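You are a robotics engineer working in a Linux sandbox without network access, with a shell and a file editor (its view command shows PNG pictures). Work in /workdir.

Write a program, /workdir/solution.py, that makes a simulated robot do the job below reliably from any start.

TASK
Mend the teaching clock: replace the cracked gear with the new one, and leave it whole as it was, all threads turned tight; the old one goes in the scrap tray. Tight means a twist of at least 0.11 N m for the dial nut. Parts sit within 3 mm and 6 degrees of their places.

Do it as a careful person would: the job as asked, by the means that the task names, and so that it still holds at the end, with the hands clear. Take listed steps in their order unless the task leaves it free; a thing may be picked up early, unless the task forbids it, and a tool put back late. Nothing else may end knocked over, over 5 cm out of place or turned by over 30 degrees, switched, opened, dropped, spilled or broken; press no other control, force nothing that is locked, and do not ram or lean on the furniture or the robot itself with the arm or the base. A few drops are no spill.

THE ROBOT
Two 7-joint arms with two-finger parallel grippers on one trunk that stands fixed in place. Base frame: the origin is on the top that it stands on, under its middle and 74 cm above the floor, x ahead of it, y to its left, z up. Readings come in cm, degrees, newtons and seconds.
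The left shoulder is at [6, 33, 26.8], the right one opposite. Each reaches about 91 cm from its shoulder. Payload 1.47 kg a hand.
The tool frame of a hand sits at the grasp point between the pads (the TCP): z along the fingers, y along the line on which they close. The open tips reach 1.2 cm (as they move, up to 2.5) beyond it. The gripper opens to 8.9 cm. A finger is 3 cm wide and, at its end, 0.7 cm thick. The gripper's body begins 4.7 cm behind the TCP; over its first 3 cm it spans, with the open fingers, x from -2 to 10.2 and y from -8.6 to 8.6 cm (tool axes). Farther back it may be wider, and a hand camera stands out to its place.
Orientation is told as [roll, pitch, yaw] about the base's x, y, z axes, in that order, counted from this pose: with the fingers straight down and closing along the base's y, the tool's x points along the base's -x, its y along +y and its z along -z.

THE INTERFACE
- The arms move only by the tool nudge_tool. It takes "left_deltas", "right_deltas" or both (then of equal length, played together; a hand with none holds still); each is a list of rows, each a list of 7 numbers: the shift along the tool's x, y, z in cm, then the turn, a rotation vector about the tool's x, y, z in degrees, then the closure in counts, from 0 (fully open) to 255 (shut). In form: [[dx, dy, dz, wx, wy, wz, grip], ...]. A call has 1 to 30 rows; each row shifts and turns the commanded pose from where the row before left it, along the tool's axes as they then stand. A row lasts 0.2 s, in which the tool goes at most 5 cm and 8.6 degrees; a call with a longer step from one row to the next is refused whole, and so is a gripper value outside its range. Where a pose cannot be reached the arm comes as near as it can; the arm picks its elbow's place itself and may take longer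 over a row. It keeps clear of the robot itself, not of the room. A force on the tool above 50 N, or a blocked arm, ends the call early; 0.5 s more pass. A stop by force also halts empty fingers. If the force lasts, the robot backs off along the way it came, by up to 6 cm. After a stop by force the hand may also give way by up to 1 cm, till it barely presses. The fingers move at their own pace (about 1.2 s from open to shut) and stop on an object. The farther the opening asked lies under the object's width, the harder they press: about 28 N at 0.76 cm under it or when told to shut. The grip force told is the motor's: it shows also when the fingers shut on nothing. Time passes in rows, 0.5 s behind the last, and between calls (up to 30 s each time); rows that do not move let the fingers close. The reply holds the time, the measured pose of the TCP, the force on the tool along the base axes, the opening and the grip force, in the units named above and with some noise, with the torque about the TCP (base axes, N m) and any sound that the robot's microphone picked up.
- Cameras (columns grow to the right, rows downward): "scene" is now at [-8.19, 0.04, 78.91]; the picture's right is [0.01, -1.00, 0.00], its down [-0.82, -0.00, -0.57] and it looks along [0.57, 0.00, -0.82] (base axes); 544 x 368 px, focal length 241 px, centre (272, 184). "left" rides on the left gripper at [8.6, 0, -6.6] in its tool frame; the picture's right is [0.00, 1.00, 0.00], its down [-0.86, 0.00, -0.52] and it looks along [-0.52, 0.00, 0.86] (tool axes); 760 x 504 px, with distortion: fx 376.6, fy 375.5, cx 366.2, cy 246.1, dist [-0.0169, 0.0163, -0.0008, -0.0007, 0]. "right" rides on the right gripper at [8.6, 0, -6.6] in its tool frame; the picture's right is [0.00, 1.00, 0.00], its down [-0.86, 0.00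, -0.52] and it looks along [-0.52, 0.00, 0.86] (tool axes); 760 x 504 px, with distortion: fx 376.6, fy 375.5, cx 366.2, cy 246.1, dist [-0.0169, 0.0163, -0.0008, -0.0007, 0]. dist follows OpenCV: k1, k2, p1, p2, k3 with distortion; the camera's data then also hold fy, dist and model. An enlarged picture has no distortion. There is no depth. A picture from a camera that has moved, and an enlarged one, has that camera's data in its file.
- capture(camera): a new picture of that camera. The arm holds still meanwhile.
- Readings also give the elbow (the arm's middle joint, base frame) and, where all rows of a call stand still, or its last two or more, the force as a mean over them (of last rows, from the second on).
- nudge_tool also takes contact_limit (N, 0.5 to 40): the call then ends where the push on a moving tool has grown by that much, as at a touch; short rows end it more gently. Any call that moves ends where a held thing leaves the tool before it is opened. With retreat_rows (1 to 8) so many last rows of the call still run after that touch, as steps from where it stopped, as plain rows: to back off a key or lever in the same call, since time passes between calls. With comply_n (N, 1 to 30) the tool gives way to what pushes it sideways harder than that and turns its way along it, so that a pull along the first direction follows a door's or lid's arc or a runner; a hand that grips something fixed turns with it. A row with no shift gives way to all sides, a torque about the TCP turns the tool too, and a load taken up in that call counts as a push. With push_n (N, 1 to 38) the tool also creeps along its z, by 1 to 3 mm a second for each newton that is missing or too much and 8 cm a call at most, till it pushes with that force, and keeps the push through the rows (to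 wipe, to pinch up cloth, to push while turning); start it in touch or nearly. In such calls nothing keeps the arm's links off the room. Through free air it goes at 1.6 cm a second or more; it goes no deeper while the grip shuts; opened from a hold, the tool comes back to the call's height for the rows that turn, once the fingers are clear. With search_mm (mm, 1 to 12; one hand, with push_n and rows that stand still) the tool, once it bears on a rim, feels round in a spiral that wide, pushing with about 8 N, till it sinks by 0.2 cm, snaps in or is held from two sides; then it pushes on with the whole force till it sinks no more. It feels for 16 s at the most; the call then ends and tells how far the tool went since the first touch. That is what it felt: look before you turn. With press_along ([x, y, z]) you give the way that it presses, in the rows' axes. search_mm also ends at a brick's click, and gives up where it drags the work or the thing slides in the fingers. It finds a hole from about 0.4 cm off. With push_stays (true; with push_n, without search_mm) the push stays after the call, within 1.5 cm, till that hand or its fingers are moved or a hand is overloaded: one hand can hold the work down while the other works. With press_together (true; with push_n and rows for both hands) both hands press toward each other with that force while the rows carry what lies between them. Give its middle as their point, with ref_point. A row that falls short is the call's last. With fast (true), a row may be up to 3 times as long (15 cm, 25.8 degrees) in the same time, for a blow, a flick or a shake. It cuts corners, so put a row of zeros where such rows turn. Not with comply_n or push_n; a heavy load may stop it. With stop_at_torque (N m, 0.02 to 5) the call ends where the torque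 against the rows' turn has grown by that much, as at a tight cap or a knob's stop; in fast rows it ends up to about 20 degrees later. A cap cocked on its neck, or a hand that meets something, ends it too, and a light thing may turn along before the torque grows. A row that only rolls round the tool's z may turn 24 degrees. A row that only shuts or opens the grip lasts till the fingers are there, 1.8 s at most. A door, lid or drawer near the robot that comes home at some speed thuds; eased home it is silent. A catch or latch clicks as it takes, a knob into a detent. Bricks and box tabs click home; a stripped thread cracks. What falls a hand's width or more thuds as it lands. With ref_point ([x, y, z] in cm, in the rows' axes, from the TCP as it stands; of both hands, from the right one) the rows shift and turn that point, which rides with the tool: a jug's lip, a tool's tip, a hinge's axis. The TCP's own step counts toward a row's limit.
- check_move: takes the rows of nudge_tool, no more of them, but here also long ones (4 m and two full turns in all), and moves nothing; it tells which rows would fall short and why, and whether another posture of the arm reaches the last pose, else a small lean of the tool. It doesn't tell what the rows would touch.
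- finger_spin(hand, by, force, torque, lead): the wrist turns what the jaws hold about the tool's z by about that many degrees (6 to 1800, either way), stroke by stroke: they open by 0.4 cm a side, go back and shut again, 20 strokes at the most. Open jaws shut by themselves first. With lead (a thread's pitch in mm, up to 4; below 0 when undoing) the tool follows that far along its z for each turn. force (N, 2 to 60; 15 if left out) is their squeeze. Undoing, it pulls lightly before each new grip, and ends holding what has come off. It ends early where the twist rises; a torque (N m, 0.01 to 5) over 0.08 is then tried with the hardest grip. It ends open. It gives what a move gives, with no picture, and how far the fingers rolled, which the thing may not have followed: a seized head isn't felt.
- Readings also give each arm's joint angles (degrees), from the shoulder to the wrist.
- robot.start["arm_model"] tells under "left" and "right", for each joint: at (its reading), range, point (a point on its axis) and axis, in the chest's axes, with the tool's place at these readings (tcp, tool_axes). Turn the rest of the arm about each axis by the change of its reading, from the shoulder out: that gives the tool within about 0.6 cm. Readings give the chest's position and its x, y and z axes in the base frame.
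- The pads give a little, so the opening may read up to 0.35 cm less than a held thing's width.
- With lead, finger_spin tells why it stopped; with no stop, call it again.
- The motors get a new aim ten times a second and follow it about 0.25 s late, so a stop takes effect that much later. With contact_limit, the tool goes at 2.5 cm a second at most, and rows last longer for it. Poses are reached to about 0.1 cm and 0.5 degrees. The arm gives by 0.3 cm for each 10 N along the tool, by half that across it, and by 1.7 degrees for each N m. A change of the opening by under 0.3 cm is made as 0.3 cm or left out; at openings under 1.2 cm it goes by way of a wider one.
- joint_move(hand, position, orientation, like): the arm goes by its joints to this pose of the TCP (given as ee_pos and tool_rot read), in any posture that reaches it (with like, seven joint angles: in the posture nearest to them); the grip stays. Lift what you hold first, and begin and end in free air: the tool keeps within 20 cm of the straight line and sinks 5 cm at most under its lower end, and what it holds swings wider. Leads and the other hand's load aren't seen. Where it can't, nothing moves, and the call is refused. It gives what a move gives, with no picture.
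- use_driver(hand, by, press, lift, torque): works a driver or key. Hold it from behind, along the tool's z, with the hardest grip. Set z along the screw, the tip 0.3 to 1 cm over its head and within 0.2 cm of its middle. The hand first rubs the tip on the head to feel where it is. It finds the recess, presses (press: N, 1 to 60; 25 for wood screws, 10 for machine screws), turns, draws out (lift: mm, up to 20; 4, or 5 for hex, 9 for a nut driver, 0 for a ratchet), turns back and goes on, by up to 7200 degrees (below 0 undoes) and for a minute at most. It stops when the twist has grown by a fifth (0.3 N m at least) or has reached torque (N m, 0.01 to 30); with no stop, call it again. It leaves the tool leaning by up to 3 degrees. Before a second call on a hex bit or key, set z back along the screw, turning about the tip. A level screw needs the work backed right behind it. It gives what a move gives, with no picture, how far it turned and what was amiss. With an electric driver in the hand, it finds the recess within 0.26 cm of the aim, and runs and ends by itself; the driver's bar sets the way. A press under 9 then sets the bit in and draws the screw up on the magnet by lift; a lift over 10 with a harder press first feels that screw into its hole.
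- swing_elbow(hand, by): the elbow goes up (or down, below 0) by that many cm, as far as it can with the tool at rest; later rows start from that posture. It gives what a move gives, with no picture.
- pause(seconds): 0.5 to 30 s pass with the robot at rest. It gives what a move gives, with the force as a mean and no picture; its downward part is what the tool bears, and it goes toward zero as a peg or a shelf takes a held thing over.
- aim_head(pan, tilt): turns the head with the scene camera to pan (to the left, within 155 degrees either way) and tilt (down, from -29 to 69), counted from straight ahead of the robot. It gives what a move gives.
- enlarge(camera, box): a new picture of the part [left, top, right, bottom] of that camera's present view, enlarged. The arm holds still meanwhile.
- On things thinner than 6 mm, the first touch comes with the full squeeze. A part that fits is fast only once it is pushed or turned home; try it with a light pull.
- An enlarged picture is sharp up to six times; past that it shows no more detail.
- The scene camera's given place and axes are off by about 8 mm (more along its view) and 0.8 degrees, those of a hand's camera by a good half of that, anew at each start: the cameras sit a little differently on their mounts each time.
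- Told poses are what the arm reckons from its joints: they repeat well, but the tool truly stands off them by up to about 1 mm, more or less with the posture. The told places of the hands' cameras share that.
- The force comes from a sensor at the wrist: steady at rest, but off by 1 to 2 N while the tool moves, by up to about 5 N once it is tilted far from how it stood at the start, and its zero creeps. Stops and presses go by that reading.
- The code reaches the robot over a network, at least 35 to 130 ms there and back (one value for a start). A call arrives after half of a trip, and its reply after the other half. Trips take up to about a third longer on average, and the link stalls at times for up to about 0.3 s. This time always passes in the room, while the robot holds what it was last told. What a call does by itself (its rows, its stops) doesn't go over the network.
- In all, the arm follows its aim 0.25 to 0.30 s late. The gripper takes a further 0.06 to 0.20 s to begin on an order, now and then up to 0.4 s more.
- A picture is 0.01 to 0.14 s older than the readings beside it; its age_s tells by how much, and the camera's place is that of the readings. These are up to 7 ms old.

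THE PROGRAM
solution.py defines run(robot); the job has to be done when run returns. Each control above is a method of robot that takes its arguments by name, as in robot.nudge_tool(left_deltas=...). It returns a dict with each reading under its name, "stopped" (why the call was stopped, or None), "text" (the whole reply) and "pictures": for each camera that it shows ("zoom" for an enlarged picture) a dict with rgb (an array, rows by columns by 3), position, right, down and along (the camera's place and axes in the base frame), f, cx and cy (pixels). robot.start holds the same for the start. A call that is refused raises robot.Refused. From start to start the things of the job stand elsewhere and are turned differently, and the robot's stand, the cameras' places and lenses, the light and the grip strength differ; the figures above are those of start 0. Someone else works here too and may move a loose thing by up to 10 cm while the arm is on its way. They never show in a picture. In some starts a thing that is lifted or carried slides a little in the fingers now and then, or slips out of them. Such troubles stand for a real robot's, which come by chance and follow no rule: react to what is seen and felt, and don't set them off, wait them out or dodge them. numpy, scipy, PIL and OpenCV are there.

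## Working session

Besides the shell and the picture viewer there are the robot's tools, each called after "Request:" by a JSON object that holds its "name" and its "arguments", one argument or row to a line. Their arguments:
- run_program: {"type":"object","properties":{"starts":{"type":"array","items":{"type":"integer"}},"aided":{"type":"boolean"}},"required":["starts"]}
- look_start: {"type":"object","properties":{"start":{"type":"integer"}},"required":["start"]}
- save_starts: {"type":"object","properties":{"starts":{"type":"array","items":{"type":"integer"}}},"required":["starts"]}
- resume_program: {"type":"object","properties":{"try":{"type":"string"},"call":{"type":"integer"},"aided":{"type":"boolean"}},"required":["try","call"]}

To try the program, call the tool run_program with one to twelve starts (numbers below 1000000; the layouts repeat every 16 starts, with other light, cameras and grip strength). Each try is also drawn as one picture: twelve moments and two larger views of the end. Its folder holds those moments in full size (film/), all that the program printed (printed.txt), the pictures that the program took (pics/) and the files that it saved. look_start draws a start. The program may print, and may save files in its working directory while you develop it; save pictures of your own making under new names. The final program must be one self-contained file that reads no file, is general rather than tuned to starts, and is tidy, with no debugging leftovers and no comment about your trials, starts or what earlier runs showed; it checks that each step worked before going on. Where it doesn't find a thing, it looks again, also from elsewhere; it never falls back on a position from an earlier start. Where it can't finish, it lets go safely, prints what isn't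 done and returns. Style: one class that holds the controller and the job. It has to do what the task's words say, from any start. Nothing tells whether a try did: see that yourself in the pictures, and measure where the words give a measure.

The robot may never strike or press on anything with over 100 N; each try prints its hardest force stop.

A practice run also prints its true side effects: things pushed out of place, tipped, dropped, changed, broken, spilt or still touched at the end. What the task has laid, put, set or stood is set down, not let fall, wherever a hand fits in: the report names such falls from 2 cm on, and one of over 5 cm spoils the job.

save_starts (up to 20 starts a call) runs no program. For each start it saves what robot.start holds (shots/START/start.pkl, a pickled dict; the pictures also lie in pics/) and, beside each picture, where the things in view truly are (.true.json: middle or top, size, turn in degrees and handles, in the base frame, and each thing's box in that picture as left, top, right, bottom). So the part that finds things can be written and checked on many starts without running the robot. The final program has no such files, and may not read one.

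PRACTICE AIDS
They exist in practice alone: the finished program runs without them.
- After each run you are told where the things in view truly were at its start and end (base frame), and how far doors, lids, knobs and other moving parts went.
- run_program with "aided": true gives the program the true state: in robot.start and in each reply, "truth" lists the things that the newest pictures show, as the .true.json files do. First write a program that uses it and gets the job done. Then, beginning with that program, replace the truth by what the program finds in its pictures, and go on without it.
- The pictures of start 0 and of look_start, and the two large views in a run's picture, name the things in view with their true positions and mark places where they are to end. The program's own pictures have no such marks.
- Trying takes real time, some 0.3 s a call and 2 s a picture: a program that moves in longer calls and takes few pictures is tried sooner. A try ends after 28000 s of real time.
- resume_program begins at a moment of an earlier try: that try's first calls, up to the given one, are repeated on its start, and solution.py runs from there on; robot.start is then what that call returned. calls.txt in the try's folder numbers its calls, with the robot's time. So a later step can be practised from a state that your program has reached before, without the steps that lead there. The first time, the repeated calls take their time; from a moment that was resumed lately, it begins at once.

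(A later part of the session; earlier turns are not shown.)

View /workdir/dev/leaf_check.png

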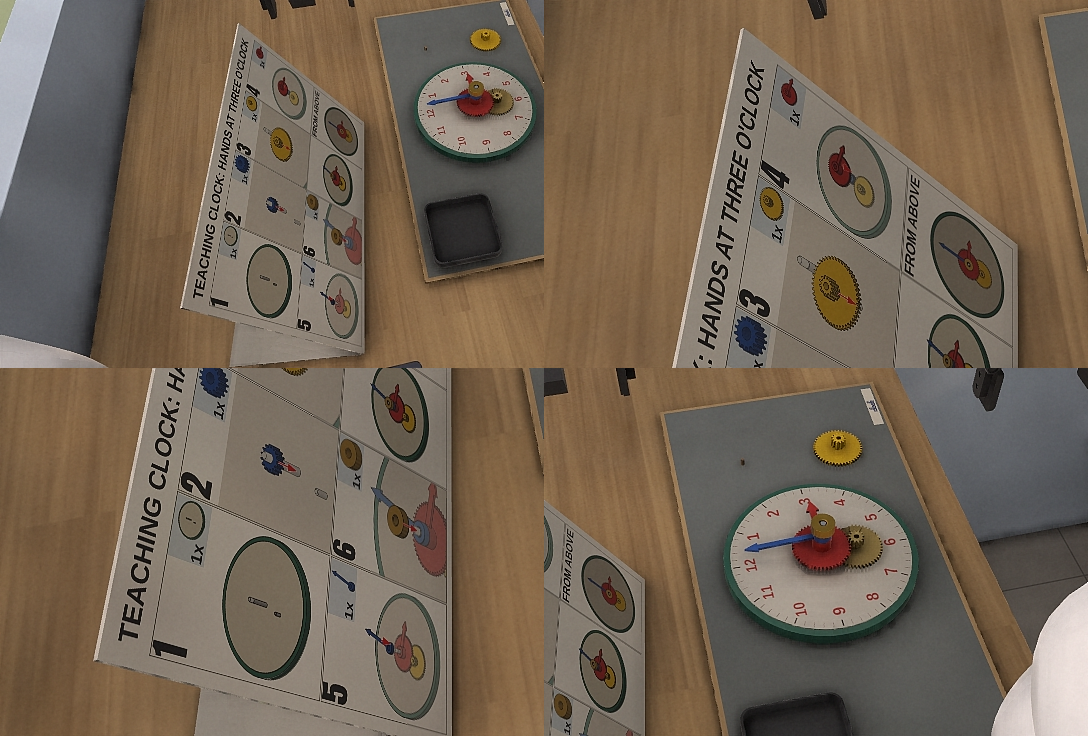

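Request:
{"name": "run_program", "arguments": {
  "starts": [224,225,226,227,228,229,230,231,232,233,234,235]
}}

```text
start 224: the program ran to its end; ended at 420 s after 296 calls; force stops 0; side effects: none; picture: runs/047_start224/film.png
truly, at the start (base frame, cm): teaching clock dial middle [46.6, -6.0, 4.5], turned 41.0 degrees; new gear middle [65.2, 0.8, 1.9], turned 41.0 degrees; hour hand middle [47.7, -5.1, 4.9], turned 41.0 degrees; minute hand middle [43.9, -2.9, 6.3], turned 131.0 degrees; dial nut middle [46.6, -6.0, 7.8], turned 41.0 degrees; cracked gear middle [49.3, -9.2, 3.9], turned 41.0 degrees; scrap tray top [23.2, -15.6, 1.2], turned 41.0 degrees; clock lesson board middle [46.6, -6.0, 0.9], turned 41.0 degrees; leaflet middle [21.6, 22.1, 13.3], turned 51.0 degrees; scrap tray middle [23.2, -15.6, 1.9], turned 41.0 degrees
truly, at the end (base frame, cm): teaching clock dial middle [46.6, -6.0, 4.5], turned 41.0 degrees; new gear middle [49.3, -9.2, 3.9], turned 40.0 degrees; hour hand middle [47.7, -5.1, 4.9], turned 41.0 degrees; minute hand middle [44.0, -2.9, 6.3], turned 128.0 degrees; dial nut middle [46.6, -6.0, 7.8], turned -93.0 degrees; cracked gear middle [23.1, -15.7, 2.3], turned 31.0 degrees; scrap tray top [23.2, -15.7, 1.2], turned 41.0 degrees; clock lesson board middle [46.6, -6.0, 0.9], turned 41.0 degrees; scrap tray middle [23.2, -15.7, 1.9], turned 41.0 degrees; leaflet middle [21.6, 22.1, 13.3], turned 51.0 degrees
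The clock is mended; the nut took 0.18 N m.

start 225: the program ran to its end; ended at 463 s after 294 calls; force stops 0; side effects: none; picture: runs/047_start225/film.png
truly, at the start (base frame, cm): teaching clock dial middle [49.4, -5.8, 4.5], turned 91.0 degrees; new gear middle [56.0, 12.8, 1.9], turned 91.0 degrees; hour hand middle [49.3, -4.3, 4.9], turned 91.0 degrees; minute hand middle [45.3, -5.9, 6.3], turned -179.0 degrees; dial nut middle [49.4, -5.8, 7.8], turned 91.0 degrees; cracked gear middle [53.6, -5.7, 3.9], turned 91.0 degrees; scrap tray top [41.8, -29.9, 1.2], turned 91.0 degrees; leaflet middle [20.8, 0.8, 13.3], turned 91.0 degrees; scrap tray middle [41.8, -29.9, 1.9], turned 91.0 degrees; clock lesson board middle [49.4, -5.8, 0.9], turned 91.0 degrees
truly, at the end (base frame, cm): teaching clock dial middle [49.3, -5.8, 4.5], turned 91.0 degrees; new gear middle [53.5, -5.7, 3.9], turned 90.0 degrees; hour hand middle [49.2, -4.4, 4.9], turned 93.0 degrees; minute hand middle [45.2, -5.8, 6.3], turned 179.0 degrees; dial nut middle [49.3, -5.8, 7.8], turned -87.0 degrees; cracked gear middle [41.9, -29.8, 2.3], turned 91.0 degrees; scrap tray top [41.8, -29.9, 1.2], turned 91.0 degrees; clock lesson board middle [49.4, -5.8, 0.9], turned 91.0 degrees; leaflet middle [20.8, 0.8, 13.3], turned 91.0 degrees; scrap tray middle [41.8, -29.9, 1.9], turned 91.0 degrees
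The clock is mended; the nut took 0.18 N m.

start 226: the program ran to its end; ended at 424 s after 294 calls; force stops 0; side effects: none; picture: runs/047_start226/film.png
truly, at the start (base frame, cm): teaching clock dial middle [51.1, -21.6, 4.5], turned -1.0 degrees; new gear middle [69.5, -28.9, 1.9], turned -1.0 degrees; hour hand middle [52.5, -21.7, 4.9], turned -1.0 degrees; minute hand middle [51.2, -17.6, 6.3], turned 89.0 degrees; dial nut middle [51.1, -21.6, 7.8], turned -1.0 degrees; cracked gear middle [51.0, -25.8, 3.9], turned -1.0 degrees; scrap tray top [27.2, -13.3, 1.2], turned -1.0 degrees; leaflet middle [34.2, 11.7, 13.3], turned -8.0 degrees; scrap tray middle [27.2, -13.3, 1.9], turned -1.0 degrees; clock lesson board middle [51.1, -21.6, 0.9], turned -1.0 degrees
truly, at the end (base frame, cm): teaching clock dial middle [51.1, -21.6, 4.5], turned -1.0 degrees; new gear middle [51.0, -25.8, 3.9], turned 0.0 degrees; hour hand middle [52.6, -21.6, 4.9], turned -1.0 degrees; minute hand middle [51.3, -17.6, 6.3], turned 87.0 degrees; dial nut middle [51.1, -21.6, 7.8], turned -129.0 degrees; cracked gear middle [27.3, -13.5, 2.3], turned 0.0 degrees; scrap tray top [27.2, -13.2, 1.2], turned -1.0 degrees; clock lesson board middle [51.1, -21.6, 0.9], turned -1.0 degrees; scrap tray middle [27.2, -13.2, 1.9], turned -1.0 degrees; leaflet middle [34.2, 11.7, 13.3], turned -8.0 degrees
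The clock is mended; the nut took 0.18 N m.

start 227: the program ran to its end; ended at 468 s after 298 calls; force stops 0; side effects: none; picture: runs/047_start227/film.png
truly, at the start (base frame, cm): teaching clock dial middle [40.2, 2.2, 4.5], turned 137.0 degrees; new gear middle [31.4, 20.0, 1.9], turned 137.0 degrees; hour hand middle [39.1, 3.2, 4.9], turned 137.0 degrees; minute hand middle [37.4, -0.8, 6.3], turned -133.0 degrees; dial nut middle [40.2, 2.2, 7.8], turned 137.0 degrees; cracked gear middle [43.1, 5.3, 3.9], turned 137.0 degrees; scrap tray top [52.3, -20.0, 1.2], turned 137.0 degrees; clock lesson board middle [40.2, 2.2, 0.9], turned 137.0 degrees; scrap tray middle [52.3, -20.0, 1.9], turned 137.0 degrees
truly, at the end (base frame, cm): teaching clock dial middle [40.2, 2.2, 4.5], turned 137.0 degrees; new gear middle [43.1, 5.3, 3.9], turned 137.0 degrees; hour hand middle [39.1, 3.2, 4.9], turned 137.0 degrees; minute hand middle [37.4, -0.8, 6.3], turned -133.0 degrees; dial nut middle [40.2, 2.2, 7.8], turned 100.0 degrees; cracked gear middle [52.2, -20.0, 2.3], turned 137.0 degrees; scrap tray top [52.3, -20.0, 1.2], turned 137.0 degrees; clock lesson board middle [40.2, 2.2, 0.9], turned 137.0 degrees; scrap tray middle [52.3, -20.0, 1.9], turned 137.0 degrees
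The clock is mended; the nut took 0.18 N m.

start 228: the program ran to its end; ended at 843 s after 532 calls; force stops 0; side effects: none; picture: runs/047_start228/film.png
truly, at the start (base frame, cm): teaching clock dial middle [51.9, -20.4, 4.5], turned 4.0 degrees; new gear middle [70.8, -26.1, 1.9], turned 4.0 degrees; hour hand middle [53.3, -20.3, 4.9], turned 4.0 degrees; minute hand middle [51.6, -16.3, 6.3], turned 94.0 degrees; dial nut middle [51.9, -20.4, 7.8], turned 4.0 degrees; cracked gear middle [52.2, -24.6, 3.9], turned 4.0 degrees; scrap tray top [27.4, -14.0, 1.2], turned 4.0 degrees; leaflet middle [37.6, 9.8, 13.3], turned -3.0 degrees; clock lesson board middle [51.9, -20.4, 0.9], turned 4.0 degrees; scrap tray middle [27.4, -14.0, 1.9], turned 4.0 degrees
truly, at the end (base frame, cm): teaching clock dial middle [52.0, -20.5, 4.5], turned 4.0 degrees; new gear middle [52.2, -24.7, 3.9], turned 5.0 degrees; hour hand middle [53.4, -20.4, 4.9], turned 4.0 degrees; minute hand middle [51.8, -16.4, 6.3], turned 92.0 degrees; dial nut middle [52.0, -20.5, 7.8], turned 70.0 degrees; cracked gear middle [27.3, -13.8, 2.3], turned 5.0 degrees; scrap tray top [27.5, -14.1, 1.2], turned 4.0 degrees; clock lesson board middle [52.0, -20.4, 0.9], turned 4.0 degrees; scrap tray middle [27.5, -14.1, 1.9], turned 4.0 degrees; leaflet middle [37.6, 9.8, 13.3], turned -3.0 degrees
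The clock is mended; the nut took 0.18 N m.

start 229: the program ran to its end; ended at 536 s after 363 calls; force stops 0; side effects: none; picture: runs/047_start229/film.png
truly, at the start (base frame, cm): teaching clock dial middle [58.8, -21.2, 4.5], turned 6.0 degrees; new gear middle [78.0, -26.1, 1.9], turned 6.0 degrees; hour hand middle [60.3, -21.1, 4.9], turned 6.0 degrees; minute hand middle [58.4, -17.2, 6.3], turned 96.0 degrees; dial nut middle [58.8, -21.2, 7.8], turned 6.0 degrees; cracked gear middle [59.3, -25.4, 3.9], turned 6.0 degrees; scrap tray top [34.1, -16.0, 1.2], turned 6.0 degrees; leaflet middle [37.8, 13.3, 13.3], turned -11.0 degrees; scrap tray middle [34.1, -16.0, 1.9], turned 6.0 degrees; clock lesson board middle [58.8, -21.2, 0.9], turned 6.0 degrees
truly, at the end (base frame, cm): teaching clock dial middle [58.7, -21.2, 4.5], turned 6.0 degrees; new gear middle [59.2, -25.4, 3.9], turned 11.0 degrees; hour hand middle [60.1, -21.1, 4.9], turned 7.0 degrees; minute hand middle [58.2, -17.2, 6.3], turned 97.0 degrees; dial nut middle [58.7, -21.2, 7.8], turned -114.0 degrees; cracked gear middle [34.0, -15.9, 2.3], turned 8.0 degrees; scrap tray top [34.0, -16.0, 1.2], turned 6.0 degrees; clock lesson board middle [58.8, -21.2, 0.9], turned 6.0 degrees; scrap tray middle [34.0, -16.0, 1.9], turned 6.0 degrees; leaflet middle [37.8, 13.3, 13.3], turned -11.0 degrees
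The clock is mended; the nut took 0.18 N m.

start 230: the program ran to its end; ended at 413 s after 289 calls; force stops 0; side effects: none; picture: runs/047_start230/film.png
truly, at the start (base frame, cm): teaching clock dial middle [42.2, -10.2, 4.5], turned 44.0 degrees; new gear middle [60.4, -2.3, 1.9], turned 44.0 degrees; hour hand middle [43.3, -9.2, 4.9], turned 44.0 degrees; minute hand middle [39.4, -7.3, 6.3], turned 134.0 degrees; dial nut middle [42.2, -10.2, 7.8], turned 44.0 degrees; cracked gear middle [45.2, -13.2, 3.9], turned 44.0 degrees; scrap tray top [19.5, -21.2, 1.2], turned 44.0 degrees; leaflet middle [22.7, 19.6, 13.3], turned 62.0 degrees; clock lesson board middle [42.2, -10.2, 0.9], turned 44.0 degrees; scrap tray middle [19.5, -21.2, 1.9], turned 44.0 degrees
truly, at the end (base frame, cm): teaching clock dial middle [42.2, -10.2, 4.5], turned 44.0 degrees; new gear middle [45.2, -13.2, 3.9], turned 43.0 degrees; hour hand middle [43.2, -9.2, 4.9], turned 44.0 degrees; minute hand middle [39.4, -7.2, 6.3], turned 133.0 degrees; dial nut middle [42.2, -10.2, 7.8], turned -75.0 degrees; cracked gear middle [19.6, -21.1, 2.3], turned 44.0 degrees; scrap tray top [19.5, -21.2, 1.2], turned 44.0 degrees; clock lesson board middle [42.2, -10.2, 0.9], turned 44.0 degrees; scrap tray middle [19.5, -21.2, 1.9], turned 44.0 degrees; leaflet middle [22.7, 19.6, 13.3], turned 62.0 degrees
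The clock is mended; the nut took 0.18 N m.

start 231: the program ran to its end; ended at 491 s after 336 calls; force stops 0; side effects: none; picture: runs/047_start231/film.png
truly, at the start (base frame, cm): teaching clock dial middle [49.1, -20.0, 4.5], turned 7.0 degrees; new gear middle [68.3, -24.9, 1.9], turned 7.0 degrees; hour hand middle [50.6, -19.9, 4.9], turned 7.0 degrees; minute hand middle [48.7, -16.0, 6.3], turned 97.0 degrees; dial nut middle [49.1, -20.0, 7.8], turned 7.0 degrees; cracked gear middle [49.6, -24.2, 3.9], turned 7.0 degrees; scrap tray top [24.4, -14.8, 1.2], turned 7.0 degrees; leaflet middle [35.2, 15.7, 13.3], turned -11.0 degrees; clock lesson board middle [49.1, -20.0, 0.9], turned 7.0 degrees; scrap tray middle [24.4, -14.8, 1.9], turned 7.0 degrees
truly, at the end (base frame, cm): teaching clock dial middle [49.1, -20.0, 4.5], turned 7.0 degrees; new gear middle [49.6, -24.2, 3.9], turned 6.0 degrees; hour hand middle [50.6, -19.8, 4.9], turned 9.0 degrees; minute hand middle [48.7, -16.0, 6.3], turned 96.0 degrees; dial nut middle [49.1, -20.0, 7.8], turned -128.0 degrees; cracked gear middle [24.6, -14.8, 2.3], turned 7.0 degrees; scrap tray top [24.4, -14.8, 1.2], turned 7.0 degrees; clock lesson board middle [49.1, -20.0, 0.9], turned 7.0 degrees; scrap tray middle [24.4, -14.8, 1.9], turned 7.0 degrees; leaflet middle [35.2, 15.7, 13.3], turned -11.0 degrees
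The clock is mended; the nut took 0.18 N m.

start 232: the program ran to its end; ended at 501 s after 346 calls; force stops 0; side effects: none; picture: runs/047_start232/film.png
truly, at the start (base frame, cm): teaching clock dial middle [44.9, 2.2, 4.5], turned 49.0 degrees; new gear middle [62.2, 11.7, 1.9], turned 49.0 degrees; hour hand middle [45.8, 3.3, 4.9], turned 49.0 degrees; minute hand middle [41.8, 4.8, 6.3], turned 139.0 degrees; dial nut middle [44.9, 2.2, 7.8], turned 49.0 degrees; cracked gear middle [48.1, -0.6, 3.9], turned 49.0 degrees; scrap tray top [23.2, -10.9, 1.2], turned 49.0 degrees; leaflet middle [28.5, 30.5, 13.3], turned 46.0 degrees; clock lesson board middle [44.9, 2.2, 0.9], turned 49.0 degrees; scrap tray middle [23.2, -10.9, 1.9], turned 49.0 degrees
truly, at the end (base frame, cm): teaching clock dial middle [44.8, 2.1, 4.5], turned 49.0 degrees; new gear middle [48.0, -0.6, 3.9], turned 49.0 degrees; hour hand middle [45.8, 3.3, 4.9], turned 50.0 degrees; minute hand middle [41.7, 4.7, 6.3], turned 140.0 degrees; dial nut middle [44.8, 2.1, 7.8], turned 13.0 degrees; cracked gear middle [23.2, -10.8, 2.3], turned 51.0 degrees; scrap tray top [23.2, -10.9, 1.2], turned 49.0 degrees; clock lesson board middle [44.8, 2.2, 0.9], turned 49.0 degrees; scrap tray middle [23.2, -10.9, 1.9], turned 49.0 degrees; leaflet middle [28.5, 30.5, 13.3], turned 46.0 degrees
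The clock is mended; the nut took 0.18 N m.

start 233: the program ran to its end; ended at 572 s after 364 calls; force stops 0; side effects: none; picture: runs/047_start233/film.png
truly, at the start (base frame, cm): teaching clock dial middle [54.3, 2.6, 4.5], turned 46.0 degrees; new gear middle [72.2, 11.0, 1.9], turned 46.0 degrees; hour hand middle [55.8, 2.5, 4.9], turned -6.0 degrees; minute hand middle [57.5, 5.1, 6.3], turned 38.0 degrees; dial nut middle [54.3, 2.6, 7.8], turned 46.0 degrees; cracked gear middle [57.3, -0.3, 3.9], turned 46.0 degrees; scrap tray top [31.8, -9.0, 1.2], turned 46.0 degrees; scrap tray middle [31.8, -9.0, 1.9], turned 46.0 degrees; clock lesson board middle [54.3, 2.6, 0.9], turned 46.0 degrees; leaflet middle [76.4, 14.5, 10.1], turned -174.0 degrees
truly, at the end (base frame, cm): teaching clock dial middle [54.3, 2.7, 4.5], turned 46.0 degrees; new gear middle [57.4, -0.3, 3.9], turned 44.0 degrees; hour hand middle [55.3, 3.7, 4.9], turned 46.0 degrees; minute hand middle [51.5, 5.6, 6.3], turned 134.0 degrees; dial nut middle [54.3, 2.7, 7.8], turned 8.0 degrees; cracked gear middle [32.0, -9.0, 2.3], turned 46.0 degrees; scrap tray top [31.8, -8.9, 1.2], turned 46.0 degrees; leaflet middle [76.2, 14.5, 10.1], turned -174.0 degrees; clock lesson board middle [54.3, 2.7, 0.9], turned 46.0 degrees; scrap tray middle [31.8, -8.9, 1.9], turned 46.0 degrees
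The clock is mended; the nut took 0.18 N m.

start 234: the program ran to its end; ended at 455 s after 303 calls; force stops 0; side effects: none; picture: runs/047_start234/film.png
truly, at the start (base frame, cm): teaching clock dial middle [50.2, -23.8, 4.5], turned -3.0 degrees; new gear middle [68.3, -31.9, 1.9], turned -3.0 degrees; hour hand middle [51.6, -23.9, 4.9], turned -3.0 degrees; minute hand middle [50.4, -19.7, 6.3], turned 87.0 degrees; dial nut middle [50.2, -23.8, 7.8], turned -3.0 degrees; cracked gear middle [50.0, -28.0, 3.9], turned -3.0 degrees; scrap tray top [26.7, -14.4, 1.2], turned -3.0 degrees; leaflet middle [26.5, 12.6, 13.3], turned 1.0 degrees; scrap tray middle [26.7, -14.4, 1.9], turned -3.0 degrees; clock lesson board middle [50.2, -23.8, 0.9], turned -3.0 degrees
truly, at the end (base frame, cm): teaching clock dial middle [50.1, -23.7, 4.5], turned -3.0 degrees; new gear middle [49.9, -27.9, 3.9], turned -2.0 degrees; hour hand middle [51.6, -23.8, 4.9], turned -3.0 degrees; minute hand middle [50.3, -19.7, 6.3], turned 86.0 degrees; dial nut middle [50.1, -23.7, 7.8], turned -129.0 degrees; cracked gear middle [26.6, -14.3, 2.3], turned -3.0 degrees; scrap tray top [26.7, -14.4, 1.2], turned -3.0 degrees; clock lesson board middle [50.2, -23.8, 0.9], turned -3.0 degrees; scrap tray middle [26.7, -14.4, 1.9], turned -3.0 degrees
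The clock is mended; the nut took 0.18 N m.

start 235: the program ran to its end; ended at 574 s after 359 calls; force stops 0; side effects: none; picture: runs/047_start235/film.png
truly, at the start (base frame, cm): teaching clock dial middle [46.0, -5.5, 4.5], turned 40.0 degrees; scrap tray top [22.4, -14.8, 1.2], turned 40.0 degrees; leaflet middle [43.8, -10.8, 10.0], turned 45.0 degrees; clock lesson board middle [45.9, -5.5, 0.9], turned 40.0 degrees; scrap tray middle [22.4, -14.8, 1.9], turned 40.0 degrees
truly, at the end (base frame, cm): teaching clock dial middle [46.0, -5.6, 4.5], turned 40.0 degrees; new gear middle [48.6, -8.8, 3.9], turned 39.0 degrees; hour hand middle [47.1, -4.7, 4.9], turned 40.0 degrees; minute hand middle [43.5, -2.4, 6.3], turned 128.0 degrees; dial nut middle [46.0, -5.6, 7.8], turned -1.0 degrees; cracked gear middle [22.5, -14.8, 2.3], turned 40.0 degrees; scrap tray top [22.4, -14.8, 1.2], turned 40.0 degrees; leaflet middle [43.3, -10.5, 10.1], turned 47.0 degrees; scrap tray middle [22.4, -14.8, 1.9], turned 40.0 degrees; clock lesson board middle [45.9, -5.5, 0.9], turned 40.0 degrees
The clock is mended; the nut took 0.18 N m.
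```

```bash
cd /workdir; md5sum solution.py; ls runs/047_start228; cat runs/047_start228/printed.txt; for d in runs/047_start*; do echo "$d: $(grep -c . $d/calls.txt) lines; $(cat $d/printed.txt | tr '\n' ' ')"; done; head -20 runs/047_start228/calls.txt | cut -c1-200; cat dev/pv.py
```

```text
524cfa9295f44f5319a90d850cab3800  solution.py
calls.txt
film
film.png
pics
printed.txt
solution.py
The clock is mended; the nut took 0.18 N m.
runs/047_start224: 296 lines; The clock is mended; the nut took 0.18 N m. 
runs/047_start225: 294 lines; The clock is mended; the nut took 0.18 N m. 
runs/047_start226: 294 lines; The clock is mended; the nut took 0.18 N m. 
runs/047_start227: 298 lines; The clock is mended; the nut took 0.18 N m. 
runs/047_start228: 532 lines; The clock is mended; the nut took 0.18 N m. 
runs/047_start229: 363 lines; The clock is mended; the nut took 0.18 N m. 
runs/047_start230: 289 lines; The clock is mended; the nut took 0.18 N m. 
runs/047_start231: 336 lines; The clock is mended; the nut took 0.18 N m. 
runs/047_start232: 346 lines; The clock is mended; the nut took 0.18 N m. 
runs/047_start233: 364 lines; The clock is mended; the nut took 0.18 N m. 
runs/047_start234: 303 lines; The clock is mended; the nut took 0.18 N m. 
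runs/047_start235: 359 lines; The clock is mended; the nut took 0.18 N m. 
1 0.1 s enlarge
2 1.6 s nudge_tool
3 3.6 s nudge_tool
4 4.5 s nudge_tool
5 7.8 s joint_move
6 8.7 s nudge_tool
7 8.8 s capture
8 10.1 s nudge_tool
9 10.2 s capture
10 11.5 s nudge_tool
11 11.6 s capture
12 14.4 s joint_move
13 14.5 s capture
14 17.7 s nudge_tool
15 17.9 s capture
16 22.1 s nudge_tool
17 22.2 s capture
18 26.3 s nudge_tool
19 26.5 s capture
20 28.0 s nudge_tool
# pv.py out cols scale run:name,name
import sys,glob,cv2,numpy as np
ims=[]
for a in sys.argv[4:]:
    r,ix=a.split(':')
    for i in ix.split(','):
        f=sorted(glob.glob(f'/workdir/runs/{r}/pics/{int(i):03d}_*.png'))[0]
        im=cv2.imread(f); im=cv2.resize(im,(760,504)); cv2.putText(im,f.split('/')[-1],(5,25),0,.8,(0,255,255),2); ims.append(im)
c=int(sys.argv[2]); s=float(sys.argv[3])
while len(ims)%c: ims.append(np.zeros_like(ims[0]))
o=np.vstack([np.hstack(ims[i:i+c]) for i in range(0,len(ims),c)])
cv2.imwrite('/workdir/pics/'+sys.argv[1],cv2.resize(o,None,fx=s,fy=s,interpolation=cv2.INTER_AREA))
```

View /workdir/runs/047_start228/film.png

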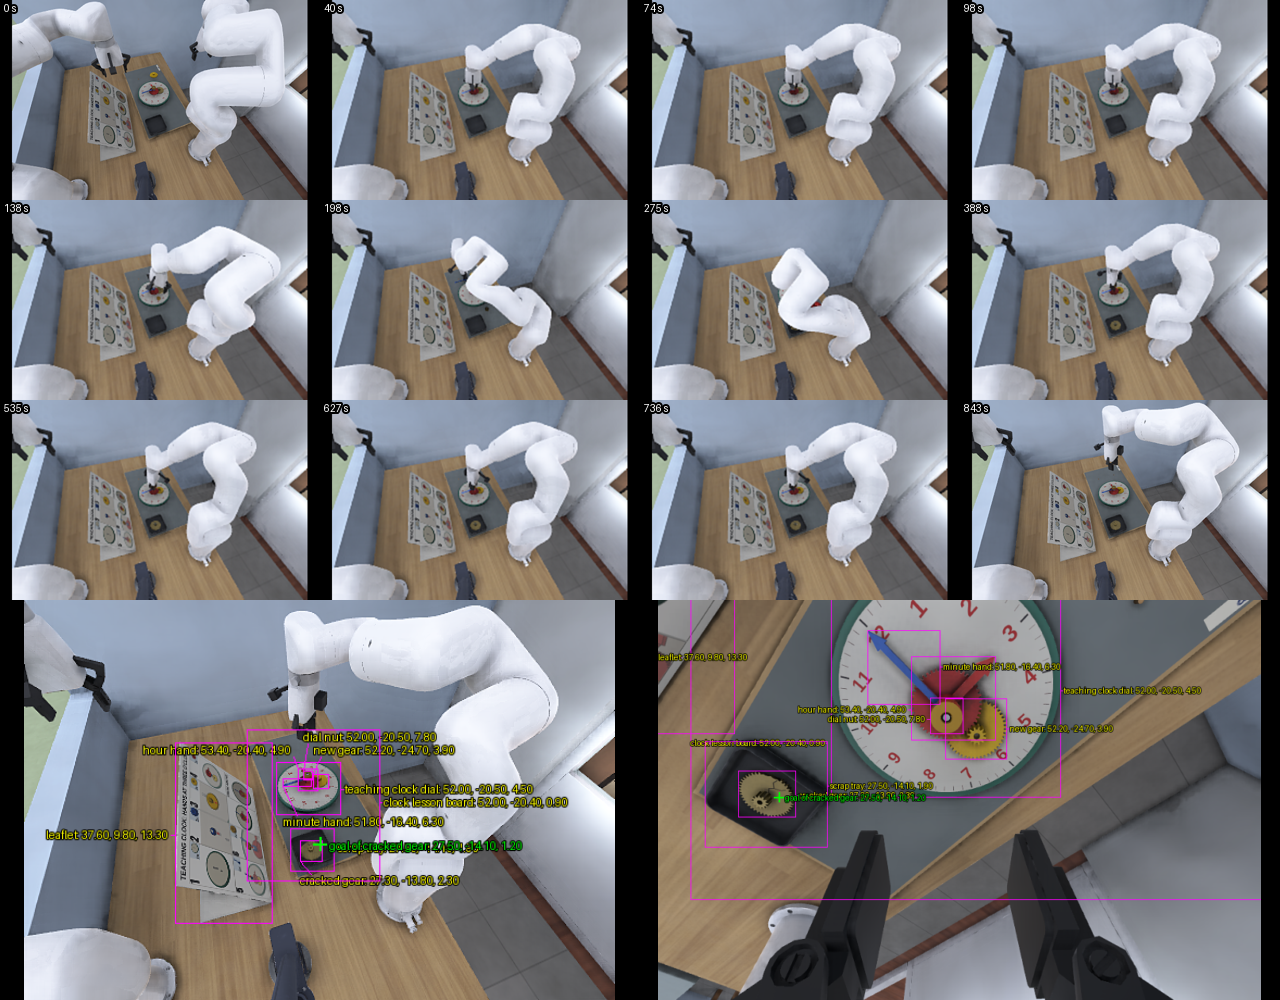

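```bash
cd /workdir; awk '$4=="capture"||$4=="enlarge"{printf "%s:%s%s ",$1,$2,($4=="enlarge"?"z":"")}' runs/047_start228/calls.txt; echo; ls runs/047_start228/pics | grep png | tr '\n' ' '
```

```text
1:0.1z 7:8.8 9:10.2 11:11.6 13:14.5 15:17.9 17:22.2 19:26.5 21:28.1 78:133.4 80:134.8 81:134.9z 83:138.5 84:138.7z 86:144.9 87:145.0z 90:151.8 96:160.1 97:160.3z 104:169.2 108:178.4 115:188.0 116:188.1z 123:198.1 127:204.7 134:215.7 135:215.8z 142:224.4 146:230.7 153:240.5 154:240.6z 161:249.8 165:258.4 172:267.8 173:267.9z 176:270.0 177:270.2z 186:288.1 190:295.3 196:303.8 197:303.9z 199:305.1 200:305.2z 205:315.6 209:323.6 217:333.6 218:333.7z 220:334.8 221:335.0z 228:345.0 232:352.4 239:362.1 240:362.2z 243:364.2 244:364.4z 381:581.1 384:587.7 439:686.0 440:686.2z 447:694.9 451:701.1 457:710.2 458:710.4z 461:713.1 462:713.2z 529:839.1 
000_left.png 000_right.png 000_scene.png 001_zoom.png 008_right.png 010_right.png 012_right.png 015_right.png 017_right.png 020_right.png 022_right.png 025_right.png 099_right.png 101_right.png 102_zoom.png 105_right.png 106_zoom.png 108_right.png 109_zoom.png 113_right.png 120_right.png 121_zoom.png 129_right.png 134_right.png 142_right.png 143_zoom.png 151_right.png 155_right.png 163_right.png 164_zoom.png 172_right.png 176_right.png 184_right.png 185_zoom.png 193_right.png 197_right.png 205_right.png 206_zoom.png 209_right.png 210_zoom.png 220_right.png 225_right.png 231_right.png 232_zoom.png 234_right.png 235_zoom.png 241_right.png 245_right.png 254_right.png 255_zoom.png 257_right.png 258_zoom.png 265_right.png 270_right.png 277_right.png 278_zoom.png 281_right.png 282_zoom.png 428_right.png 431_right.png 489_right.png 490_zoom.png 497_right.png 502_right.png 508_right.png 509_zoom.png 512_right.png 513_zoom.png 583_right.png 
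```

```bash
cd /workdir; python dev/pv.py c.png 3 0.62 047_start228:277,281,282,428,431,489,497,513,583; sed -n 244,445p runs/047_start228/calls.txt | awk '{printf "%s:%s ", $1,$2}'; echo; sed -n 244,250p runs/047_start228/calls.txt
```

```text
244:364.4 245:365.3 246:367.8 247:368.6 248:372.5 249:373.8 250:375.5 251:376.4 252:377.4 253:378.9 254:380.2 255:381.4 256:382.7 257:384.0 258:385.2 259:386.5 260:387.7 261:389.0 262:390.2 263:391.5 264:392.7 265:394.0 266:395.2 267:396.5 268:397.8 269:399.0 270:400.3 271:401.5 272:402.8 273:404.1 274:405.3 275:406.6 276:407.8 277:409.1 278:410.3 279:411.6 280:412.9 281:414.1 282:415.4 283:416.7 284:417.9 285:419.2 286:420.4 287:422.7 288:423.5 289:425.0 290:429.9 291:430.9 292:434.3 293:435.2 294:436.6 295:437.7 296:439.0 297:440.2 298:441.1 299:442.1 300:443.6 301:444.9 302:446.1 303:447.4 304:448.6 305:449.9 306:451.1 307:452.4 308:453.6 309:454.9 310:456.1 311:457.4 312:458.7 313:459.9 314:461.1 315:462.4 316:463.6 317:464.9 318:466.1 319:467.4 320:468.7 321:469.9 322:471.2 323:472.4 324:473.7 325:474.9 326:476.1 327:477.4 328:478.6 329:479.9 330:481.1 331:482.4 332:483.7 333:484.7 334:487.0 335:487.9 336:489.3 337:494.6 338:495.8 339:499.1 340:500.3 341:501.7 342:507.0 343:508.2 344:511.5 345:512.3 346:513.8 347:519.0 348:520.3 349:523.5 350:524.4 351:525.9 352:534.7 353:536.0 354:539.2 355:540.1 356:541.5 357:550.8 358:552.1 359:555.5 360:556.4 361:557.9 362:558.9 363:560.1 364:561.6 365:562.4 366:563.5 367:565.0 368:566.2 369:567.4 370:568.7 371:570.0 372:571.2 373:572.5 374:573.7 375:575.0 376:576.2 377:577.5 378:578.7 379:580.0 380:581.0 381:581.1 382:582.3 383:587.5 384:587.7 385:588.6 386:590.7 387:591.5 388:592.4 389:593.2 390:594.7 391:597.9 392:599.0 393:600.7 394:603.9 395:604.8 396:606.2 397:609.5 398:610.5 399:612.2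 400:615.5 401:616.3 402:617.8 403:621.0 404:622.1 405:623.7 406:627.0 407:627.9 408:629.3 409:632.6 410:633.6 411:635.4 412:638.6 413:639.5 414:641.0 415:644.2 416:645.3 417:647.4 418:650.7 419:651.5 420:653.0 421:656.2 422:657.3 423:659.0 424:662.2 425:663.0 426:664.5 427:667.8 428:668.8 429:670.5 430:673.7 431:674.8 432:676.2 433:679.5 434:680.5 435:681.5 436:683.0 437:683.9 438:686.0 439:686.0 440:686.2 441:687.3 442:688.6 443:690.7 444:692.5 445:693.8 
244 364.4 s enlarge
245 365.3 s nudge_tool
246 367.8 s nudge_tool
247 368.6 s nudge_tool
248 372.5 s nudge_tool
249 373.8 s nudge_tool
250 375.5 s nudge_tool
```

View /workdir/pics/c.png

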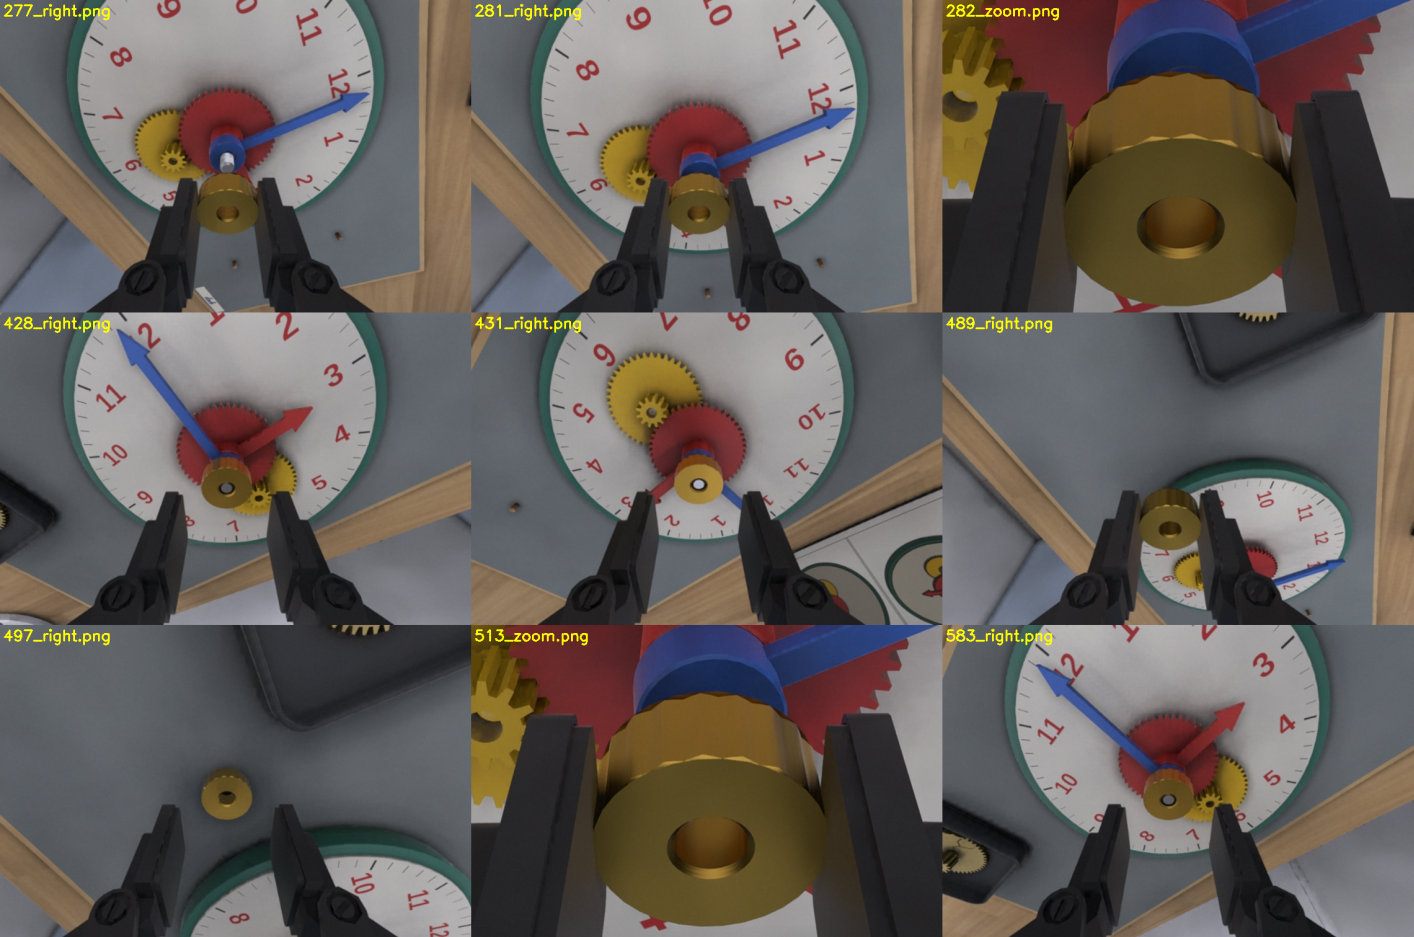

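```bash
cd /workdir; cat dev/n0.py; sed -n 1,60p dev/t137.py; grep -n "def view_of" -A22 solution.py; grep -n "def look_for" -A25 solution.py; grep -n "def calibrate" -A32 solution.py
```

```text
from u import *
import sys,time,types
S=types.ModuleType('S'); exec(open('/workdir/dev/final.py').read(),S.__dict__)
class V(S.ClockMender):
    def __init__(s,run):
        s.L=load(run); st=int(run.split('start')[1])%16
        S.ClockMender.__init__(s,types.SimpleNamespace(start=pickle.load(open(f'/workdir/shots/{st}/start.pkl','rb'))))
    def tool(s): return s._t
    def reading(s,k): return s._o
    def v(s,i):
        l=s.L[i]; s._t=l['tool']; s._o=l['opening']; s.dial=l['dial']; s.mount=l['mount']; s.white=l['white']; s.hand=l['hand']
        return s.view_of(l['picture'],l['on_hand'])
    def f(s,x):
        e=Rot.from_matrix(s.turn(-S.UP*s.dial[2])@x[1]).as_euler('xyz',degrees=True)
        return "<%.2f %.2f %.2f|%.0f %.1f %.0f>"%(*s.in_clock(x[0]),*e)
    def tr(s,i,n):
        t=[t for t in (s.L[i]['truth'] or []) if t['name']==n and 'centre' in t]
        return t[0] if t else None
    def draw(s,v,n,pose,col=(255,255,0),im=None):
        im=v.rgb.astype(np.uint8).copy() if im is None else im
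        r,c=np.mgrid[:im.shape[0],:im.shape[1]].reshape(2,-1); o,d=s.rays(v,np.c_[c,r].astype(float))
        m=(s.outline_gap(n,pose,o,d)<0).reshape(im.shape[:2]).astype(np.uint8)
        im[(cv2.dilate(m,np.ones((3,3)))-m)>0]=col; return im
from n0 import *
import json,glob
class F(S.ClockMender):
    def __init__(s,run,mod=None):
        s.run=run; st=int(run.split('start')[1])%16
        S.ClockMender.__init__(s,types.SimpleNamespace(start=pickle.load(open(f'/workdir/shots/{st}/start.pkl','rb'))))
    def tool(s): return s._t
    def reading(s,k): return s._o
    def v(s,i,o):
        f=glob.glob(f'/workdir/runs/{s.run}/pics/{i:03d}_*.json')[0]; p=json.load(open(f)); p['rgb']=cv2.imread(f[:-4]+'png')[...,::-1].copy()
        if 'zoom' not in f:
            C=np.array([p[k] for k in ('right','down','along')]).T; T=np.array([[0,1,0],[-.857,0,-.515],[-.515,0,.857]]).T
            A=C@T.T; s._t=(np.array(p['position'])-A@[8.6,0,-6.6],A)
        s._o=o
        return s.view_of(p,True)
    f=V.f; draw=V.draw
if __name__=='__main__':
    m=F('039_start137'); m.hand='left'
    print(m.calibrate([m.v(i,4) for i in (37,40,42,45)]),m.dial,m.mount)
    m.stack=[S.NEW_GEAR,S.HOUR]; n=S.MINUTE
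    sg=[]
    for a,b in ((250,251),(253,254),(256,257)):
        v=m.v(a,8.8); z=m.v(b,8.8); sg.append((v,z,m.blobs(v,n)[0]))
    pose,match=m.any_pose(n,sg); print(m.f(pose),match)
    ims=[]
    for i in (261,277,293,309,325,341,357):
        v=m.v(i,3.6); p,k=m.look_for(n,v,pose,S.LYING,covered=True); print(i,m.f(p),round(k,2)); ims.append(m.draw(v,n,p)[120:380,200:560])
    save('c.png',tile(ims[:6],3,1.3))
151:    def view_of(self, picture, on_hand):
152-        axes = Rotation.from_matrix(np.array([picture[k] for k in ("right", "down", "along")]).T).as_matrix()
153-        view = SimpleNamespace(
154-            rgb=picture["rgb"].astype(np.float32), origin=np.array(picture["position"]), axes=axes,
155-            focal=np.array([picture["f"], picture.get("fy", picture["f"])]),
156-            centre=np.array([picture["cx"], picture["cy"]]), dist=picture.get("dist"), on_hand=on_hand,
157-            tool=self.tool(), opening=self.reading("opening"))
158-        view.hidden = self.finger_mask(view) if on_hand else np.zeros(view.rgb.shape[:2], bool)
159-        return view
160-
161-    def camera(self, view, mount=None):
162-        """Place and axes of the camera, with the error of its mount taken out."""
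163-        if not view.on_hand:
164-            return view.origin, view.axes
165-        mount = self.mount if mount is None else mount
166-        return view.origin + view.axes @ mount[:3], view.axes @ self.turn(mount[3:])
167-
168-    @staticmethod
169-    def distort(view, xy):
170-        if view.dist is None:
171-            return xy
172-        k1, k2, p1, p2, k3 = view.dist
173-        x, y = xy[..., 0], xy[..., 1]
527:    def look_for(self, name, view, pose, spread, covered=False):
528-        """Fits a part that ought to lie near the given pose."""
529-        shapes, best = [self.silhouette(view, name, pose[0])], (pose, 0.0)
530-        if PARTS[name].pointer and abs(pose[1][2, 0]) < 0.35:
531-            pose = self.pointed(name, view, pose)
532-        for turn in (0, -7, 7, -16, 16) if PARTS[name].pointer else (0,):
533-            result = self.fit(name, shapes, (pose[0], self.turn(UP * turn) @ pose[1]), spread, covered=covered)
534-            best = max(best, result, key=lambda found: found[1])
535-            if best[1] > 0.87:
536-                break
537-        return best
538-
539-    def crossing(self, views, pixels):
540-        """The point nearest to the rays through one pixel of each view."""
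541-        left, right = np.zeros((3, 3)), np.zeros(3)
542-        for view, pixel in zip(views, pixels):
543-            origin, ray = self.rays(view, pixel)
544-            across = np.eye(3) - np.outer(ray, ray) / (ray @ ray)
545-            left, right = left + across, right + across @ origin
546-        return np.linalg.lstsq(left, right, rcond=None)[0]
547-
548-    def any_pose(self, name, sightings):
549-        """Pose of a part that lies in whatever way, from (view, enlarged view, blob) seen from several sides."""
550-        part, (views, close_views, blobs) = PARTS[name], zip(*sightings)
551-        middle = self.crossing(views, [blob.middle for blob in blobs])
552-        shapes = [self.silhouette(view, name, middle) for view in close_views]
325:    def calibrate(self, views):
326-        """Fits the hand camera's mount and the dial's pose to views from several sides."""
327-        seen = []
328-        for view in views:
329-            rough = self.spot_dial(view)
330-            found = self.measure_dial(view, rough, known_turn=False) if rough is not None else None
331-            if found:
332-                seen.append((view, *found))
333-        agreeing = max(([other for other in seen if abs(self.wrap(other[1][2] - one[1][2])) < 4] for one in seen),
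334-                       key=len, default=[])
335-        if len(agreeing) < 3:
336-            return False
337-        # Unknowns: the mount, the dial, and a small shift for each view, since the arm's readings are a little off.
338-        spread = np.r_[0.5, 0.5, 0.7, 0.5, 0.5, 0.5, 99, 99, 99, np.full(3 * len(agreeing), 0.04)]
339-        start = np.r_[np.zeros(6), agreeing[0][1], np.zeros(3 * len(agreeing))]
340-
341-        def errors(s):
342-            gaps = [self.dial_errors(view, marks, s[6:9] + [*shift[:2], 0], FACE_Z + shift[2], s[:6])
343-                    for (view, _, _, marks), shift in zip(agreeing, s[9:].reshape(-1, 3))]
344-            return np.r_[0.5 * np.arcsinh(np.concatenate(gaps) / 0.025), (s - start) / spread]
345-
346-        result = least_squares(errors, start)
347-        if np.median(abs(result.fun)) > 0.6:
348-            return False
349-        self.mount, self.dial = result.x[:6], result.x[6:9]
350-        colours, shown = self.sample(agreeing[0][0], self.ring(self.dial, np.array([[9.6]]), np.arange(360), FACE_Z))
351-        self.white = np.median(colours[shown], 0)
352-        for view in views:
353-            view.hidden = self.finger_mask(view)
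354-        return True
355-
356-    # ------------------------------------------------------------------ seeing the parts
357-
```

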